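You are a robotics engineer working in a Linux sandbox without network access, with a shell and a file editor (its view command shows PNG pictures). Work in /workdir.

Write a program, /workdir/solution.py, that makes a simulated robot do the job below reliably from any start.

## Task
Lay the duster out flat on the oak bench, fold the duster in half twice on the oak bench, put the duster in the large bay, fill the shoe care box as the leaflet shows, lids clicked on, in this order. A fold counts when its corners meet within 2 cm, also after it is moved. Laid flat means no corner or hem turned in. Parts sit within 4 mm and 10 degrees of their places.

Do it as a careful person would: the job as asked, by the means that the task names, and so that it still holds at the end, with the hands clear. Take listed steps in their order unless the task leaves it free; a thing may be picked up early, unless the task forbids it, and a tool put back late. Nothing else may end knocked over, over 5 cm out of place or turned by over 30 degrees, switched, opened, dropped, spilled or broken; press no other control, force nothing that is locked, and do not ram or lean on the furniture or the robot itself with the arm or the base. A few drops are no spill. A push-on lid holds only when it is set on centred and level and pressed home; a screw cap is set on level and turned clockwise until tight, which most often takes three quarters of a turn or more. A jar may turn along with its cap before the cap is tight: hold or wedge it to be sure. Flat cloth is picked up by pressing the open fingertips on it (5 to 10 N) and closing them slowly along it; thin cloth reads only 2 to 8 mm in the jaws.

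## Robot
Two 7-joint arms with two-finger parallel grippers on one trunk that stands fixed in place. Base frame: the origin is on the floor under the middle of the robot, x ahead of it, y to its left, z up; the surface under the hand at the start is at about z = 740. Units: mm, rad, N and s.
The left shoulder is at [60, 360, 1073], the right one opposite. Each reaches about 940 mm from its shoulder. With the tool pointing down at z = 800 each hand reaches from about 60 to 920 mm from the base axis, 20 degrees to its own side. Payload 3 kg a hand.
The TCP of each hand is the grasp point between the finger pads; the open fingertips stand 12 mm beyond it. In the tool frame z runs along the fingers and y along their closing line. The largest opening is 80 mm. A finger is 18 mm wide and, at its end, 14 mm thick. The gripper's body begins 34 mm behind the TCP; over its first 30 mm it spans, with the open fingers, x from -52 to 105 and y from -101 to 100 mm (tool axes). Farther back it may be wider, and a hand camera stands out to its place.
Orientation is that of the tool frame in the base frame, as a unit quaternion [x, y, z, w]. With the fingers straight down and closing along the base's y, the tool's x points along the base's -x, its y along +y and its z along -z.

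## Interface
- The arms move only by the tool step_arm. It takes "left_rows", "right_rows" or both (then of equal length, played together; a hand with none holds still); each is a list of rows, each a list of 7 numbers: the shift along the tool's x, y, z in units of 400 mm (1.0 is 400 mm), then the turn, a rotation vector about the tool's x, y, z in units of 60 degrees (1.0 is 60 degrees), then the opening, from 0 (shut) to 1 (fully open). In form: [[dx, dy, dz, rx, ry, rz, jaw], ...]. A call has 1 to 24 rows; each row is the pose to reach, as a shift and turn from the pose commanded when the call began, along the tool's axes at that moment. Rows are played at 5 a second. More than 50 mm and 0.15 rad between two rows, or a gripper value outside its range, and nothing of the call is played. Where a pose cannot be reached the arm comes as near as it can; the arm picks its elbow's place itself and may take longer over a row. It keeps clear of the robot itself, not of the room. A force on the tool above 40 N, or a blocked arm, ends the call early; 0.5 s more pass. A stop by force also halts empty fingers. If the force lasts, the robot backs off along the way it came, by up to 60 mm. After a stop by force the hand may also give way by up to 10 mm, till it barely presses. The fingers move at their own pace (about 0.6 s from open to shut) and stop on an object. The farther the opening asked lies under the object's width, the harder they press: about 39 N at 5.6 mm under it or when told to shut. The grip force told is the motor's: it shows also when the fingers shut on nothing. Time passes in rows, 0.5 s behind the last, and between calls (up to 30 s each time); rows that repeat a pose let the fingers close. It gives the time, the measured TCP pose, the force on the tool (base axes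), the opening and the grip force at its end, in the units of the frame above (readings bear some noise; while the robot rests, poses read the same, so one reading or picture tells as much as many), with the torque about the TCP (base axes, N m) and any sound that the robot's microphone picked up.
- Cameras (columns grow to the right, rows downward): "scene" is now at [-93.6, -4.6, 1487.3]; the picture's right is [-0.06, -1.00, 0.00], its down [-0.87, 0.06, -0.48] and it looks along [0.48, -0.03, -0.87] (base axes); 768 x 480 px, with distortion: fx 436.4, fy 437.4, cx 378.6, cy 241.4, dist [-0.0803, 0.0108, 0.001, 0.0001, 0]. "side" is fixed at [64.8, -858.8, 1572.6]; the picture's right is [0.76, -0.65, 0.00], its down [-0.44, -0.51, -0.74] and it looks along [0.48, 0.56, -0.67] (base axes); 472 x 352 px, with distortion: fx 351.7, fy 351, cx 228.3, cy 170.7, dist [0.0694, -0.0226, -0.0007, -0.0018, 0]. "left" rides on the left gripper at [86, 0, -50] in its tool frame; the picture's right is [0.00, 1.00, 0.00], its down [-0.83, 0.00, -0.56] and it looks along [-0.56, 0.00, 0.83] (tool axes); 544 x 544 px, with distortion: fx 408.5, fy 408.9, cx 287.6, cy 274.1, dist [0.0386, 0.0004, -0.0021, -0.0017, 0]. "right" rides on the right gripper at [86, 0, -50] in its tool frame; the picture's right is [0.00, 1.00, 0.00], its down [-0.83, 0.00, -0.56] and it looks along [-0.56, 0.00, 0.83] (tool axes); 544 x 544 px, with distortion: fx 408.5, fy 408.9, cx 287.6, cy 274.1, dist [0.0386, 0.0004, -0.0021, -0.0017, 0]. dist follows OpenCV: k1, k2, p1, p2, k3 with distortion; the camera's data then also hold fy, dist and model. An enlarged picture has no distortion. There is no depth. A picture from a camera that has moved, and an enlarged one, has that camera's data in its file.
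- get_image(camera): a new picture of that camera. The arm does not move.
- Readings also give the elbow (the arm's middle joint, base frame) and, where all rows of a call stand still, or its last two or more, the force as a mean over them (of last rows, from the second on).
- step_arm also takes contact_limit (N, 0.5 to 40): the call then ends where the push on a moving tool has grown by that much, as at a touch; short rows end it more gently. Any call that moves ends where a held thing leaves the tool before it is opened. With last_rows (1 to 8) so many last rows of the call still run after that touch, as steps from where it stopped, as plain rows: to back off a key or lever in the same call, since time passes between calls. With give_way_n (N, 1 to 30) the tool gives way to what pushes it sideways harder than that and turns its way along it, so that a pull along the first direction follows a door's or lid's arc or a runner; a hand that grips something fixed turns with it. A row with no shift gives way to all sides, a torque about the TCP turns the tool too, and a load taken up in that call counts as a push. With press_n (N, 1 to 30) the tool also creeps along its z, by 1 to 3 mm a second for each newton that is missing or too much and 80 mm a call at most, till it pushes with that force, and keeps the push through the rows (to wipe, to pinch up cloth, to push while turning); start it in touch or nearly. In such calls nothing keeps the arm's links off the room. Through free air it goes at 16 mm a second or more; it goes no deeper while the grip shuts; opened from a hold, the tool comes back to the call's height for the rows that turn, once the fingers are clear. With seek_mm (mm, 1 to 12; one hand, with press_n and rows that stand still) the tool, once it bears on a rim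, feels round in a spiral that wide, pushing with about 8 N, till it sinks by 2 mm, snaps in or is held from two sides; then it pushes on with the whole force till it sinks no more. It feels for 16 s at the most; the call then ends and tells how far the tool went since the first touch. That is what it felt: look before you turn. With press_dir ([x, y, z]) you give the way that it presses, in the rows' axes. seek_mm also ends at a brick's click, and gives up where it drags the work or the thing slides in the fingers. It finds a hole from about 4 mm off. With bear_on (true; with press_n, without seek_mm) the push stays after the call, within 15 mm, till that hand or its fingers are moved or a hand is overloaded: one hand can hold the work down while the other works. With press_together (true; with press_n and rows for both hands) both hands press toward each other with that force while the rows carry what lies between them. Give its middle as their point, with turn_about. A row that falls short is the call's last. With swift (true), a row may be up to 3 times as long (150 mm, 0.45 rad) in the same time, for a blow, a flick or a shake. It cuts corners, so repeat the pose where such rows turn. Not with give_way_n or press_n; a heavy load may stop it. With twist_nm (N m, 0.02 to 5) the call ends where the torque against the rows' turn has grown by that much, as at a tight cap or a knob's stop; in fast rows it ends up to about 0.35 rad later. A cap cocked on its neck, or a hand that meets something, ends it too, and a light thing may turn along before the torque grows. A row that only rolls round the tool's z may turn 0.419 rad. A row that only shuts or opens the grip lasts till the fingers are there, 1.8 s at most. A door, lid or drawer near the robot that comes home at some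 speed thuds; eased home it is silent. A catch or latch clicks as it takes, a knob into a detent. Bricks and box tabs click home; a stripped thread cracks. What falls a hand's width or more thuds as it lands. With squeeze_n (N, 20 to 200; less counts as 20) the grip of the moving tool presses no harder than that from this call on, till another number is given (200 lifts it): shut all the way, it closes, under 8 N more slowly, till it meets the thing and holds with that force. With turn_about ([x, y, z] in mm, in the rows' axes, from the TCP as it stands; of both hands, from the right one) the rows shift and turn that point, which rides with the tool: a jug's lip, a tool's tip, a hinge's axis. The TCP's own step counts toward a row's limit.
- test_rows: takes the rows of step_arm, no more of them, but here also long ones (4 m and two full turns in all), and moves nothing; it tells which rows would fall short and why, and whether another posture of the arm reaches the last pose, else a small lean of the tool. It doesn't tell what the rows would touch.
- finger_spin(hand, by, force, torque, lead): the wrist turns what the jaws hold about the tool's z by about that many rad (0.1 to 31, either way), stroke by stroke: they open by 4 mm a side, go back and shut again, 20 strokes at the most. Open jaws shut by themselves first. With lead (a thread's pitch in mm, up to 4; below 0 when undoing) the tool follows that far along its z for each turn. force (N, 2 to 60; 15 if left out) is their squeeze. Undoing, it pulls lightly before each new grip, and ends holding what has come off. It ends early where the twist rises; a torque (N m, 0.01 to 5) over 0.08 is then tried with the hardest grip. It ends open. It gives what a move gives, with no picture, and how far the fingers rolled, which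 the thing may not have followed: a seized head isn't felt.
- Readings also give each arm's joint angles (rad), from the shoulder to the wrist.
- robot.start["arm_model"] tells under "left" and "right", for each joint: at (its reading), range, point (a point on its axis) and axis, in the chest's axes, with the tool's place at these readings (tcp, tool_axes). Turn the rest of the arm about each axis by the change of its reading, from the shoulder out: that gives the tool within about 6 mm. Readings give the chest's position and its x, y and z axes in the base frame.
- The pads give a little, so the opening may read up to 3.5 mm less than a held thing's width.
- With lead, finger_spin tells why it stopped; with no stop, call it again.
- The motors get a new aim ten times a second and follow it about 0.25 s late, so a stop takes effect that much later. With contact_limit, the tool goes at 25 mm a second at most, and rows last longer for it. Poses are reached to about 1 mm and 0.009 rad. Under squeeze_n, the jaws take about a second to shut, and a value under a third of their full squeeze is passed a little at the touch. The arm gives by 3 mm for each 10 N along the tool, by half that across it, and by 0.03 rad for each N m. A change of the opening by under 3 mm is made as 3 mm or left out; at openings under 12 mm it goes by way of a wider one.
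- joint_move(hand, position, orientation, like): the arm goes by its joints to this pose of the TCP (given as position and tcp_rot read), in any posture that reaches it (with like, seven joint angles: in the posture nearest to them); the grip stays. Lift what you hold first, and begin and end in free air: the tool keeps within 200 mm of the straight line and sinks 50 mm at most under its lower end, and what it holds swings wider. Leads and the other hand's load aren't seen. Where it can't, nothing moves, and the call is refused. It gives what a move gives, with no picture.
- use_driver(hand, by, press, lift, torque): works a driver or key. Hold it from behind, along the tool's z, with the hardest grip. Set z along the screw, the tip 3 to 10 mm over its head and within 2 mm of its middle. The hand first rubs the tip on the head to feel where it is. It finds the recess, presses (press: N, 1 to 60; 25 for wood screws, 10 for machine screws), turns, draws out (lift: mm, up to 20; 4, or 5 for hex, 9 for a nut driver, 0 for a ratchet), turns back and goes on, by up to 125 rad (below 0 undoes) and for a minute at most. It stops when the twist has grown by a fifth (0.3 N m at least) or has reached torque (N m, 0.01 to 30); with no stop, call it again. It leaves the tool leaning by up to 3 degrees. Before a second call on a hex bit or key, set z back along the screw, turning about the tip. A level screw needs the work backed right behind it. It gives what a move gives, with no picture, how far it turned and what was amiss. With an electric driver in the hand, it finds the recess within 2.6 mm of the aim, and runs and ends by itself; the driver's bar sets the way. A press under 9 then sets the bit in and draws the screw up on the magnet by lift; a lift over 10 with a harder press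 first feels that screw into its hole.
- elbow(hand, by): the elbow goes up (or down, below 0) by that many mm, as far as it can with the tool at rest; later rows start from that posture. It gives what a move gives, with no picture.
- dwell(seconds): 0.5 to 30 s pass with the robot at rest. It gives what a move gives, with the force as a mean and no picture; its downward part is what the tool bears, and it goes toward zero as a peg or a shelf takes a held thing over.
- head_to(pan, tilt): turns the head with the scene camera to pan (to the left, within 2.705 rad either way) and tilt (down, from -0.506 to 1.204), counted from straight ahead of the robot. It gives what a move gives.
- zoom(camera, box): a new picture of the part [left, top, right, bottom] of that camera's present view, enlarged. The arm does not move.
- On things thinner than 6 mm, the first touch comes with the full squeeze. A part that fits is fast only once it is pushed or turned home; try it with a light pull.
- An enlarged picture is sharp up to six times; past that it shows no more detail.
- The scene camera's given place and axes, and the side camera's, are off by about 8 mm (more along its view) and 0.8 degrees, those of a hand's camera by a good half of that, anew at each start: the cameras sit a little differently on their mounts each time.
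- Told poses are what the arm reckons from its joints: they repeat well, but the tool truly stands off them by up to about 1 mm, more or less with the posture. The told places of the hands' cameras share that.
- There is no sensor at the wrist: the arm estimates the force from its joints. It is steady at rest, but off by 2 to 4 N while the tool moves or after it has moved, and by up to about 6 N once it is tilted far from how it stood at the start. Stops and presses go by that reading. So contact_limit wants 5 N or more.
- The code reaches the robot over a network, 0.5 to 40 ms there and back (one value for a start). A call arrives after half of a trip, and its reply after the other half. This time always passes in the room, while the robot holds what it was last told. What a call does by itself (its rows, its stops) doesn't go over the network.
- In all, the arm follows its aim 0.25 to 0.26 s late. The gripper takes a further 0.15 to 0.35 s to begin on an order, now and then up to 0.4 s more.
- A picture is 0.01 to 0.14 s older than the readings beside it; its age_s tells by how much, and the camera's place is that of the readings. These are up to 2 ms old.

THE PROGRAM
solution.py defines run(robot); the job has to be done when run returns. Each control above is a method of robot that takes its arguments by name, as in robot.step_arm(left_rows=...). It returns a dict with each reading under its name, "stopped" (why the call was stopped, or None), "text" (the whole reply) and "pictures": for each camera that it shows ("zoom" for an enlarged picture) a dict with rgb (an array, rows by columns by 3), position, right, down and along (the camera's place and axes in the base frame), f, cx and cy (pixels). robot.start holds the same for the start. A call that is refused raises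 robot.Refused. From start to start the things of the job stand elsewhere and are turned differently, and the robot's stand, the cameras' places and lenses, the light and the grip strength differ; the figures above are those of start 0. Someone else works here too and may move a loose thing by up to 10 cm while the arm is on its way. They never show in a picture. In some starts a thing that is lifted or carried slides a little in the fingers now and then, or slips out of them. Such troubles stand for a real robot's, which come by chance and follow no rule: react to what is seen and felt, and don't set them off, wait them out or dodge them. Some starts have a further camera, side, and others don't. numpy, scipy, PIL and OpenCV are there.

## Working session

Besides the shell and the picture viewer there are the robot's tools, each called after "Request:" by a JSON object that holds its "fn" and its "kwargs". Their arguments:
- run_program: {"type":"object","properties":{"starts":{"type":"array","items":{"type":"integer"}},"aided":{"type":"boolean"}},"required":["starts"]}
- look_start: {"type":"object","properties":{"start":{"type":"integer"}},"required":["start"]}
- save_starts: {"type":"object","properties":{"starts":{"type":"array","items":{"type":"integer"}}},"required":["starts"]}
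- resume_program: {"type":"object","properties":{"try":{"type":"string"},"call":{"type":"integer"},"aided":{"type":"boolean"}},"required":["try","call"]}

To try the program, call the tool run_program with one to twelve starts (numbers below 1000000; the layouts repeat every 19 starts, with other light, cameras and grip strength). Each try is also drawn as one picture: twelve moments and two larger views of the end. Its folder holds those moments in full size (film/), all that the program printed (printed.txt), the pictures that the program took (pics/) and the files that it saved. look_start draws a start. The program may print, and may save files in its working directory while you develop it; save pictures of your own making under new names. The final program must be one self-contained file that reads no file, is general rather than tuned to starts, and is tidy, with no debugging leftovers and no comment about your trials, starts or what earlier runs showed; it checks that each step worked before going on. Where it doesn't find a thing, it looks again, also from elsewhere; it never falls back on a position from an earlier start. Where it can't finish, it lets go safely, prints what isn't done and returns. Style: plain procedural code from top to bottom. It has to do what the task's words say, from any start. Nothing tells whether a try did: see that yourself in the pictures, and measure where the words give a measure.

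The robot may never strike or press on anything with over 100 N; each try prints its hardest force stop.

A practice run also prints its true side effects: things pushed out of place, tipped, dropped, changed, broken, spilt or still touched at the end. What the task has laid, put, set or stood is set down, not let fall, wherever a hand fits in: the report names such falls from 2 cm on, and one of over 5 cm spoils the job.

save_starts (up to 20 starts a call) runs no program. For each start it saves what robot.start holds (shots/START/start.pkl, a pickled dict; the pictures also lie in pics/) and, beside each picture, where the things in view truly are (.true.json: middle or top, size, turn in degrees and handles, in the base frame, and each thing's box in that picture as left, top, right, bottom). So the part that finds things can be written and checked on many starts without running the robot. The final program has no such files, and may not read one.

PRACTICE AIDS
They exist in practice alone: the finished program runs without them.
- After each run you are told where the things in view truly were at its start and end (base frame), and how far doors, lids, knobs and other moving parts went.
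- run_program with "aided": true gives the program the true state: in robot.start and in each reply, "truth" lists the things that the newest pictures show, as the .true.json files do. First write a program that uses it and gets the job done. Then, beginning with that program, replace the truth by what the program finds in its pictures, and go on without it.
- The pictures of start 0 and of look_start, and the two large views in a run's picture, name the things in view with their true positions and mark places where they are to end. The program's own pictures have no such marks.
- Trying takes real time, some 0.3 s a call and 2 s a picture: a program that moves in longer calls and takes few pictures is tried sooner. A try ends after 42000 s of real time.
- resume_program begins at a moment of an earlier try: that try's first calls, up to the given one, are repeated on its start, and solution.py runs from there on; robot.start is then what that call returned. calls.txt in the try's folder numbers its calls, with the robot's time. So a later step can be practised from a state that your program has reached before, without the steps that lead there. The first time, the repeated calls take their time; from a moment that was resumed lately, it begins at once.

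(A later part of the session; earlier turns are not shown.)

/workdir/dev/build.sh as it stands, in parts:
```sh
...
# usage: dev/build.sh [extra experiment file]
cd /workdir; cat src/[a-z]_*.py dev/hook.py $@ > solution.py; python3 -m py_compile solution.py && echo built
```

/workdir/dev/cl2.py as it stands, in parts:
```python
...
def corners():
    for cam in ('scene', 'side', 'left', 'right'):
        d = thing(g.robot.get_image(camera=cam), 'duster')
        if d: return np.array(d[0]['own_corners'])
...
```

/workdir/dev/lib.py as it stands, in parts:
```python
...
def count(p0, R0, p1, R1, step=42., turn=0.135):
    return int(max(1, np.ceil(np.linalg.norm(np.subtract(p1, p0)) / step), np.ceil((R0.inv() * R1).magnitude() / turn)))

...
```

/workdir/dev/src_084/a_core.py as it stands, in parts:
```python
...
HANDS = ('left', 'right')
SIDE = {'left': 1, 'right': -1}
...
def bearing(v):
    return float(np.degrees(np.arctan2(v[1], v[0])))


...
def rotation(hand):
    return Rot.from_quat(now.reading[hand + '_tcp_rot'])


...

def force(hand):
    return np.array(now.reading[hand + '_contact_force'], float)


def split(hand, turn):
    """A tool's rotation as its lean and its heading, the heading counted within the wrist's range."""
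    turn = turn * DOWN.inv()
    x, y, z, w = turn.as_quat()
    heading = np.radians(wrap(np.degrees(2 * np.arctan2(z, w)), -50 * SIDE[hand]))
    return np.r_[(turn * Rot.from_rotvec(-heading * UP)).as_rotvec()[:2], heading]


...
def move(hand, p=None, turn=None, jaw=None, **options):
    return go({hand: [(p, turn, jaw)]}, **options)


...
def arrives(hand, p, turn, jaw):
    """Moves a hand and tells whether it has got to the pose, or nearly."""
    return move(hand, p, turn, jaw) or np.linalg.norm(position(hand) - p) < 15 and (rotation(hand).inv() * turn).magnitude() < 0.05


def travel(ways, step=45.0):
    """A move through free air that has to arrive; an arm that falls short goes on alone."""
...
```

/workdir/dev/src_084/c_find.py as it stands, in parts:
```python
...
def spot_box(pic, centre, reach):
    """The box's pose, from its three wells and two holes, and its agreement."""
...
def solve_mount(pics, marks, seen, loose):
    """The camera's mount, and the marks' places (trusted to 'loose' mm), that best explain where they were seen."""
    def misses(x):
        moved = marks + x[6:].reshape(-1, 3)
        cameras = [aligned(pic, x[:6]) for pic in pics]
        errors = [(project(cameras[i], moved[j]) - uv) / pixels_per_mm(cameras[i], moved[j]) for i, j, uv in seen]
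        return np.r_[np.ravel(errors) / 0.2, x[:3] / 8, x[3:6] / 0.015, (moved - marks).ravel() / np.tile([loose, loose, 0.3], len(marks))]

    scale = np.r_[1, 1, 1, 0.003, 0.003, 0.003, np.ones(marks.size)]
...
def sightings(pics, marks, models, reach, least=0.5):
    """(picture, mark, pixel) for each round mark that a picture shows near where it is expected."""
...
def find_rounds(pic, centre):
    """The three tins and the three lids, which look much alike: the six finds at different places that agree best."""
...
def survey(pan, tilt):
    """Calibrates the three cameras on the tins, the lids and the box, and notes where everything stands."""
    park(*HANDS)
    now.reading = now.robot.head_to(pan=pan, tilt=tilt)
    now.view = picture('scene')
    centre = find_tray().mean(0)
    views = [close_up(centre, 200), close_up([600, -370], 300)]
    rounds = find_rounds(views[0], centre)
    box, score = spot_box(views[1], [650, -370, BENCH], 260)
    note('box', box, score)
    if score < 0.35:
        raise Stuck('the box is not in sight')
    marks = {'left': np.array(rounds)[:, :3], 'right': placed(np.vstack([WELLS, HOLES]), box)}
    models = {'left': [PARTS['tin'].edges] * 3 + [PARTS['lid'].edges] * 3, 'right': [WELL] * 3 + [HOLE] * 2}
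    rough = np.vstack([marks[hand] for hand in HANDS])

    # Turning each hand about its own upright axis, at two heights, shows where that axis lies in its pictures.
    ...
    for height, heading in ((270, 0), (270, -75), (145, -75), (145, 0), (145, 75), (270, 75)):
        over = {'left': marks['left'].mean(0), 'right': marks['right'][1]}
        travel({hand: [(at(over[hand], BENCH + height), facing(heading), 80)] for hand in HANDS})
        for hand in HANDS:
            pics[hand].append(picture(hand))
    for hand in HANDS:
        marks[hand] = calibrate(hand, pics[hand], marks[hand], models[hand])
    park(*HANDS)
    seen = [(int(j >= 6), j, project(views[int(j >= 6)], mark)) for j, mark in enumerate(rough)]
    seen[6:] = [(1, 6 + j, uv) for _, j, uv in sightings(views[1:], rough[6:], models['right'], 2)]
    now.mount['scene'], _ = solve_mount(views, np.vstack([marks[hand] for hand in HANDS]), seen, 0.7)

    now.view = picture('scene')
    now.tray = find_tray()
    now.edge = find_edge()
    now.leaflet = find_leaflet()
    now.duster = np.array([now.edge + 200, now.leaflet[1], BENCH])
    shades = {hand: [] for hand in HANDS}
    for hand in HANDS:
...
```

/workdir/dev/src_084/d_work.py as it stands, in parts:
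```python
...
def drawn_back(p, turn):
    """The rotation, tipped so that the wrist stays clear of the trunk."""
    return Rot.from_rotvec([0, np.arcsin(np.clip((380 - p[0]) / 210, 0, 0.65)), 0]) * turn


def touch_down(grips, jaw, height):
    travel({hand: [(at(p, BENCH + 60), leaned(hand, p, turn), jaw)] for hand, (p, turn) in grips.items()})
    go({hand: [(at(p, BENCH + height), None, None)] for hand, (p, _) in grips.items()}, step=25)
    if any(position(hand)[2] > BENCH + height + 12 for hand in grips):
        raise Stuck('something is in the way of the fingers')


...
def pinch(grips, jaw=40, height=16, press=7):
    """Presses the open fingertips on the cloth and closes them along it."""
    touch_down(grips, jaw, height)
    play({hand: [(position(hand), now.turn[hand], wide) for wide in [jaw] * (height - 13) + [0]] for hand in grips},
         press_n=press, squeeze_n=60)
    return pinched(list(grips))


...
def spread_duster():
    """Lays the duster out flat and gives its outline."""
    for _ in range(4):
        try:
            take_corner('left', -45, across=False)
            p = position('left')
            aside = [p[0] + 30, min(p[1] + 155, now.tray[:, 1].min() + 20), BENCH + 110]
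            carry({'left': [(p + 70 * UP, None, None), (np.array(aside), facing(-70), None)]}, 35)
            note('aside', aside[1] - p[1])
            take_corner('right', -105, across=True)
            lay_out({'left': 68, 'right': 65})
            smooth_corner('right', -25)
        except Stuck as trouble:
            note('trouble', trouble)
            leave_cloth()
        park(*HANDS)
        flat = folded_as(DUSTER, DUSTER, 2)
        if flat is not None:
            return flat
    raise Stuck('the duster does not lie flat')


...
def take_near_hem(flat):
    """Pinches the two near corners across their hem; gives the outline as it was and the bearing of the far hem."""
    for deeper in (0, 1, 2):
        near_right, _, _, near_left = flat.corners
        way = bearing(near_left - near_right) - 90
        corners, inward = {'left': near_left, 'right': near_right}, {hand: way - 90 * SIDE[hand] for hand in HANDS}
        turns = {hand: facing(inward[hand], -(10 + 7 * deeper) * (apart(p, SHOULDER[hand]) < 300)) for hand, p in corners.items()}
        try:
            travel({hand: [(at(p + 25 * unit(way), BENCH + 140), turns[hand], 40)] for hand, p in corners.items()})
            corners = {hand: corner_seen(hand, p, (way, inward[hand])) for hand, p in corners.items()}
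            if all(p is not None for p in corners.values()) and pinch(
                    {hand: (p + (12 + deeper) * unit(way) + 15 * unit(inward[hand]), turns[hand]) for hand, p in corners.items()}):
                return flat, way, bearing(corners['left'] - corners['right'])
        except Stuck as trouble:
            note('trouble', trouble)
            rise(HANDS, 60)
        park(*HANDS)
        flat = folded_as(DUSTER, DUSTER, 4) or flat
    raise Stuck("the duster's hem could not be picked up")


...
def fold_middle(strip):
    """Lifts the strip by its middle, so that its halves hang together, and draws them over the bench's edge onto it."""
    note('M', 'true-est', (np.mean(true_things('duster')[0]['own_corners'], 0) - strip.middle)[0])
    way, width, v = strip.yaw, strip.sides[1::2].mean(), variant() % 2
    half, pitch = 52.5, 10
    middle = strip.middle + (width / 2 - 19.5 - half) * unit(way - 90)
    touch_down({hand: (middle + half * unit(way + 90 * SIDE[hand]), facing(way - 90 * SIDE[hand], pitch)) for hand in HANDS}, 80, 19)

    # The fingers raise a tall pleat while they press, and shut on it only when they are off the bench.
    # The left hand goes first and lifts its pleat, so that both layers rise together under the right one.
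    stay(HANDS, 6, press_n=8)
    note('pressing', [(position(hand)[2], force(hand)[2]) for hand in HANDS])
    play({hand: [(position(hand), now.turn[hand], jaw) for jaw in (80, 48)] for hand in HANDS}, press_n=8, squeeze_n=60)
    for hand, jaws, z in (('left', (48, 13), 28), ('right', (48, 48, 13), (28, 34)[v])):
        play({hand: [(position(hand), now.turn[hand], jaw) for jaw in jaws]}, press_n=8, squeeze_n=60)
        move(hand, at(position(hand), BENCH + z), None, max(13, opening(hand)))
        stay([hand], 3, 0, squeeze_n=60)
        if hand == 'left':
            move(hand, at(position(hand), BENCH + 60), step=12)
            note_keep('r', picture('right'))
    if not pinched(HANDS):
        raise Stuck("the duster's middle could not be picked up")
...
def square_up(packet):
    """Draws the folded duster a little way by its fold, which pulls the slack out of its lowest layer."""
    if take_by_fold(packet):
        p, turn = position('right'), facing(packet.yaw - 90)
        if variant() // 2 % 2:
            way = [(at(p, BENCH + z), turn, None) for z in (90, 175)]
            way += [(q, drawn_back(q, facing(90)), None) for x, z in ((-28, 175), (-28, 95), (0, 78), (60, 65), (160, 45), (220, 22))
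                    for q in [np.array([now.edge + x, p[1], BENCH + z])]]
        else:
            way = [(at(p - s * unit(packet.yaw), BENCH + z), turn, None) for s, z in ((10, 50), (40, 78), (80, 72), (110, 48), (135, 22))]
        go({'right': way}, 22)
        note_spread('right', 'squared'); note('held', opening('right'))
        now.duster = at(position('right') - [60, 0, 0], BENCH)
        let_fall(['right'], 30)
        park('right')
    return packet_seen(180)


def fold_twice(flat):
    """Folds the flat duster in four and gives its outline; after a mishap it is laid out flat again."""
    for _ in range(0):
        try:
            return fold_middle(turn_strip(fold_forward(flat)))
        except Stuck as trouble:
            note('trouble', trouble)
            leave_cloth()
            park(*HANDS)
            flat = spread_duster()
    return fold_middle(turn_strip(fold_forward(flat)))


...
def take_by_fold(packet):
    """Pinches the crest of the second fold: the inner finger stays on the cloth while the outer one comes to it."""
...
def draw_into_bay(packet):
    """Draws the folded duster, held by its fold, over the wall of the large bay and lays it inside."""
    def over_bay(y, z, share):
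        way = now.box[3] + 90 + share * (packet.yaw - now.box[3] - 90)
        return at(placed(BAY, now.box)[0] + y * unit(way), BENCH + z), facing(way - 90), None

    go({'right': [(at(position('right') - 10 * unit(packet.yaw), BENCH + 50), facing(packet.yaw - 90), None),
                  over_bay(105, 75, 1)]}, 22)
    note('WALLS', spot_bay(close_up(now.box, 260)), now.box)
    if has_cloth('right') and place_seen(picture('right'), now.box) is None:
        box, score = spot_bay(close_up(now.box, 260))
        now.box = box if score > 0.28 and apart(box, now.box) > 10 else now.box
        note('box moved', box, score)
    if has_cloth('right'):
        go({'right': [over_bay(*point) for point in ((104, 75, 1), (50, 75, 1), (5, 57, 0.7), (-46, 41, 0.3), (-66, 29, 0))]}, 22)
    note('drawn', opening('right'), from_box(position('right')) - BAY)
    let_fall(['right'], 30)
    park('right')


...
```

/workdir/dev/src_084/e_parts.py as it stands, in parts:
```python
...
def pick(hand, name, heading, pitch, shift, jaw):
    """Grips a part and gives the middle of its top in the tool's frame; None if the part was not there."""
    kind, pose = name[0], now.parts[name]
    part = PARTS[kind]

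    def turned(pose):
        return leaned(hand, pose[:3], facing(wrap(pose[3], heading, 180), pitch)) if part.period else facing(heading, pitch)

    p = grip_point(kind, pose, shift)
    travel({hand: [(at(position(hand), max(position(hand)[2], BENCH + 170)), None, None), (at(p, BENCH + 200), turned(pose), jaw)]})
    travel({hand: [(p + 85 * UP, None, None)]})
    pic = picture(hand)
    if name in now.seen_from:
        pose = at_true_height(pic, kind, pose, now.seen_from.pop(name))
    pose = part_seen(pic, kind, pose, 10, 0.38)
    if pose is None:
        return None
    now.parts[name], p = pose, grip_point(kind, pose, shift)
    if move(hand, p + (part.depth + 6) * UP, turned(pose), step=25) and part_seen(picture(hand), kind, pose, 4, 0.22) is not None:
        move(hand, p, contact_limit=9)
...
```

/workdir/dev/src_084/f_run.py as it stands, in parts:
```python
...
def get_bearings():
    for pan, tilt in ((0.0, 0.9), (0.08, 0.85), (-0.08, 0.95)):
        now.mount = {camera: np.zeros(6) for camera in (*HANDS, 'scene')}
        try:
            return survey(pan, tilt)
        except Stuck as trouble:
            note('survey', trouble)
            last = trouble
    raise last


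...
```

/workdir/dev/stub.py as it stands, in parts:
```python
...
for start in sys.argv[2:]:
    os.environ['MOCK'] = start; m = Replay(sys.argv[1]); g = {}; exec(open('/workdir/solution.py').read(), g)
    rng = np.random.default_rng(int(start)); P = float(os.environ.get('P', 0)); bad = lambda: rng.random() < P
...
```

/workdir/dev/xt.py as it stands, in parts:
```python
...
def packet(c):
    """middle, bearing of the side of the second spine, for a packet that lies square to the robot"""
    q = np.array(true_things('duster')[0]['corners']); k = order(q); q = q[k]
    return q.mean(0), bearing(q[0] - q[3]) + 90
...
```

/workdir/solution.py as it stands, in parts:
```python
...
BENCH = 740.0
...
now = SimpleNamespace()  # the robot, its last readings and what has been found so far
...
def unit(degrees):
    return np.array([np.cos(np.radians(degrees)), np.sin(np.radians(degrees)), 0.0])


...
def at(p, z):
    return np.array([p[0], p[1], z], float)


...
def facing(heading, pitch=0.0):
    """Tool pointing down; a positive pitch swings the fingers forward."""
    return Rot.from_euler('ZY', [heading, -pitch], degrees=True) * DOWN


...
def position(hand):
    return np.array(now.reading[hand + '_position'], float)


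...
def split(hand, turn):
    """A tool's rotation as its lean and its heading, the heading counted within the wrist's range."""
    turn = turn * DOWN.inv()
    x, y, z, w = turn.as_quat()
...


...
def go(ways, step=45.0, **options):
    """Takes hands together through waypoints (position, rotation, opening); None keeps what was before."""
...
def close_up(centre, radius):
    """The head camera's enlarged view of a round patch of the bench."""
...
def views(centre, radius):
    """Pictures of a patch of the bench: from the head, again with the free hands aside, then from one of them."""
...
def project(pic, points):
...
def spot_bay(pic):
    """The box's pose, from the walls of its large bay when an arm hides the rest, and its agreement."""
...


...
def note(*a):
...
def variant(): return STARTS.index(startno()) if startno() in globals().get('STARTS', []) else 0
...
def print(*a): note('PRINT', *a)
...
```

```bash
cd /workdir && python3 - <<'E'
import re
p='src/d_work.py'; s=open(p).read()
def rep(a,b):
    global s
    assert s.count(a)==1,(a,s.count(a)); s=s.replace(a,b)
rep("way, width, v = strip.yaw, strip.sides[1::2].mean(), variant() % 2","way, width = strip.yaw, strip.sides[1::2].mean()")
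rep("(28, 34)[v])):","34)):")
rep('''    """Draws the folded duster a little way by its fold, which pulls the slack out of its lowest layer."""
    if take_by_fold(packet):
        p, turn = position('right'), facing(packet.yaw - 90)
        if variant() // 2 % 2:
            way = [(at(p, BENCH + z), turn, None) for z in (90, 175)]
            way += [(q, drawn_back(q, facing(90)), None) for x, z in ((-28, 175), (-28, 95), (0, 78), (60, 65), (160, 45), (220, 22))
                    for q in [np.array([now.edge + x, p[1], BENCH + z])]]
        else:
            way = [(at(p - s * unit(packet.yaw), BENCH + z), turn, None) for s, z in ((10, 50), (40, 78), (80, 72), (110, 48), (135, 22))]
        go(''','''    """Hangs the folded duster from its fold and draws it onto the bench once more, which pulls the slack out of its layers."""
    if take_by_fold(packet):
        p = position('right')
        way = [(at(p, BENCH + z), facing(packet.yaw - 90), None) for z in (90, 175)]
        way += [(q, drawn_back(q, facing(90)), None) for x, z in ((-28, 175), (-28, 95), (0, 78), (60, 65), (160, 45), (220, 22))
                for q in [np.array([now.edge + x, p[1], BENCH + z])]]
        go(''')
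rep("for _ in range(0):","for _ in range(2):")
rep("    note('WALLS', spot_bay(close_up(now.box, 260)), now.box)\n","")
open(p,'w').write(s)
E
cat > dev/strip.py <<'E'
"""src -> clean solution (dev statements removed)"""
import ast, glob, re, sys
text = ''.join(open(f).read() for f in sorted(glob.glob('/workdir/src/[a-z]_*.py')))
def dev(n):
    if isinstance(n, ast.Expr) and isinstance(n.value, ast.Call) and isinstance(n.value.func, ast.Name): return n.value.func.id.startswith('note')
    if isinstance(n, ast.Assign): return ast.unparse(n.targets[0]).startswith('_dev')
    if isinstance(n, ast.If): return not n.orelse and all(map(dev, n.body))
    return False
lines = text.split('\n'); cuts = []
def walk(n):
    for c in ast.iter_child_nodes(n):
        if isinstance(c, ast.stmt) and dev(c): cuts.append(c)
        else: walk(c)
walk(ast.parse(text))
for c in sorted(cuts, key=lambda c: (-c.lineno, -c.col_offset)):
    head, tail = lines[c.lineno - 1][:c.col_offset], lines[c.end_lineno - 1][c.end_col_offset:]
    rest = (head + tail).rstrip('; ')
    lines[c.lineno - 1:c.end_lineno] = [rest] if rest.strip() else []
text = '\n'.join(lines)
lines = text.split('\n')
for h in ast.walk(ast.parse(text)):
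    if isinstance(h, ast.ExceptHandler) and h.name and not any(isinstance(n, ast.Name) and n.id == h.name for n in ast.walk(h)):
        lines[h.lineno - 1] = lines[h.lineno - 1].replace(' as ' + h.name, '')
text = '\n'.join(lines); tree = ast.parse(text)
import builtins
names = [n for n in ast.walk(tree) if isinstance(n, ast.Name)]
defined = {n.id for n in names if not isinstance(n.ctx, ast.Load)} | {n.name for n in ast.walk(tree) if isinstance(n, (ast.FunctionDef, ast.ClassDef, ast.ExceptHandler))} \
    | {n.arg for n in ast.walk(tree) if isinstance(n, ast.arg)} | {(a.asname or a.name) for n in ast.walk(tree) if isinstance(n, (ast.Import, ast.ImportFrom)) for a in n.names} | set(dir(builtins))
print('undefined', {n.id for n in names} - defined)
used = {n.id for n in names if isinstance(n.ctx, ast.Load)}
print('unused top', [n.name for n in tree.body if isinstance(n, ast.FunctionDef) and n.name not in used], {n.id for n in names if n.id.isupper()} - used)
for f in ast.walk(tree):
    if isinstance(f, ast.FunctionDef):
        ns = [n for n in ast.walk(f) if isinstance(n, ast.Name)]
        un = ({n.id for n in ns if isinstance(n.ctx, ast.Store)} | {a.arg for a in f.args.args}) - {n.id for n in ns if isinstance(n.ctx, ast.Load)} - {'_'}
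        if un: print('unused in', f.name, un)
print('lines', len(lines), 'longest', max(map(len, lines)), 'over 130:', sum(len(l) > 130 for l in lines))
open(sys.argv[1] if sys.argv[1:] else '/workdir/solution.py', 'w').write(text)
E
python3 dev/strip.py tmp/clean.py; grep -n "note\|truth\|_dev\|variant\|print(" tmp/clean.py; awk 'length>130{print FILENAME":"FNR": "length}' tmp/clean.py
```

```text
undefined set()
unused top ['force', 'run'] set()
unused in split {'x', 'y'}
lines 1655 longest 139 over 130: 5
700:    """Calibrates the three cameras on the tins, the lids and the box, and notes where everything stands."""
1652:        print('Stopped:', trouble)
1654:    print('Not done: ' + ', '.join(left_to_do) if left_to_do else 'All done.')
tmp/clean.py:176: 131
tmp/clean.py:609: 139
tmp/clean.py:1105: 131
tmp/clean.py:1181: 133
tmp/clean.py:1419: 132
```

```bash
cd /workdir && python3 - <<'E'
def edit(p, *pairs):
    s=open(p).read()
    for a,b,*n in pairs:
        assert s.count(a)==(n[0] if n else 1),(p,a,s.count(a)); s=s.replace(a,b)
    open(p,'w').write(s)
edit('src/a_core.py', ('''def force(hand):
    return np.array(now.reading[hand + '_contact_force'], float)


''',''), ("x, y, z, w = turn.as_quat()","z, w = turn.as_quat()[2:]"),
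('''    """Moves a hand and tells whether it has got to the pose, or nearly."""
    return move(hand, p, turn, jaw) or np.linalg.norm(position(hand) - p) < 15 and (rotation(hand).inv() * turn).magnitude() < 0.05
''','''    """Moves a hand and tells whether it has got to the pose, or nearly."""
    if move(hand, p, turn, jaw):
        return True
    return np.linalg.norm(position(hand) - p) < 15 and (rotation(hand).inv() * turn).magnitude() < 0.05
'''))
open('dev/hook.py','a').write("def force(hand): return np.array(now.reading[hand + '_contact_force'], float)\n")
edit('src/c_find.py', ('''        return np.r_[np.ravel(errors) / 0.2, x[:3] / 8, x[3:6] / 0.015, (moved - marks).ravel() / np.tile([loose, loose, 0.3], len(marks))]
''','''        return np.r_[np.ravel(errors) / 0.2, x[:3] / 8, x[3:6] / 0.015, ((moved - marks) / [loose, loose, 0.3]).ravel()]
'''), ("views = [close_up(centre, 200), close_up([600, -370], 300)]","wide = [close_up(centre, 200), close_up([600, -370], 300)]"),
("find_rounds(views[0], centre)","find_rounds(wide[0], centre)"),("spot_box(views[1],","spot_box(wide[1],"),
("project(views[int(j >= 6)], mark)","project(wide[int(j >= 6)], mark)"),("sightings(views[1:],","sightings(wide[1:],"),("solve_mount(views,","solve_mount(wide,"))
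edit('src/d_work.py', ("note('trouble', trouble)","print('Trying again:', trouble)",3),
('''            if all(p is not None for p in corners.values()) and pinch(
                    {hand: (p + (12 + deeper) * unit(way) + 15 * unit(inward[hand]), turns[hand]) for hand, p in corners.items()}):
                return flat, way, bearing(corners['left'] - corners['right'])
''','''            grips = {hand: (p + (12 + deeper) * unit(way) + 15 * unit(inward[hand]), turns[hand])
                     for hand, p in corners.items() if p is not None}
            if len(grips) == 2 and pinch(grips):
                return flat, way, bearing(corners['left'] - corners['right'])
'''),
('''    touch_down({hand: (middle + half * unit(way + 90 * SIDE[hand]), facing(way - 90 * SIDE[hand], pitch)) for hand in HANDS}, 80, 19)
''','''    grips = {hand: (middle + half * unit(way + 90 * SIDE[hand]), facing(way - 90 * SIDE[hand], pitch)) for hand in HANDS}
    touch_down(grips, 80, 19)
'''))
edit('src/e_parts.py', ("note('trouble', trouble)","print('Trying again:', trouble)"),
('''    travel({hand: [(at(position(hand), max(position(hand)[2], BENCH + 170)), None, None), (at(p, BENCH + 200), turned(pose), jaw)]})
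''','''    travel({hand: [(at(position(hand), max(position(hand)[2], BENCH + 170)), None, None),
                   (at(p, BENCH + 200), turned(pose), jaw)]})
'''))
edit('src/f_run.py', ("note('survey', trouble)","print('Looking again:', trouble)"))
E
dev/build.sh dev/y1.py && N=3 P=0.1 python3 dev/stub.py 049_start133 570 572 2>&1 | tail -12; echo "STARTS=[1,2,3]" > tmp/y0.py; dev/build.sh tmp/y0.py && N=3 P=0.05 python3 dev/stub.py 049_start133 1 2 2>&1 | tail -12; python3 dev/strip.py; python3 -m py_compile solution.py && grep -c "" solution.py
```

```text
built
570 ok 177.5 135
126|168 place 118 score 0.36 moved [-0.50,0.06,0.00,-0.12] true-est [0.07,1.4]
127|171 drawn 2.5 [0.00,-66.0,21.0]
135|178 END real 19.6

572 ok 186.1 143
134|176 place 118 score 0.36 moved [-0.50,0.06,0.00,-0.12] true-est [0.07,1.4]
135|179 drawn 2.5 [0.00,-66.0,21.0]
143|186 END real 18.9

built
1 ok 676.2 552
546|671 bay OPEN 0.27 [[504,-127,757],[449,-74,741],[364,-21,741],[402,-136,746]] [-82.5,-81.1] [80.0,82.7]
552|676 PRINT All done.
552|676 END real 29.1

2 ok 557.5 470
464|553 bay OPEN 0.27 [[504,-127,757],[449,-74,741],[364,-21,741],[402,-136,746]] [-82.5,-81.1] [80.0,82.7]
470|558 PRINT All done.
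470|558 END real 26.7

undefined set()
unused top ['run'] set()
lines 1661 longest 130 over 130: 0
1660
```

```bash
cd /workdir && cp solution.py dev/clean_085.py
```

```text
(no output)
```

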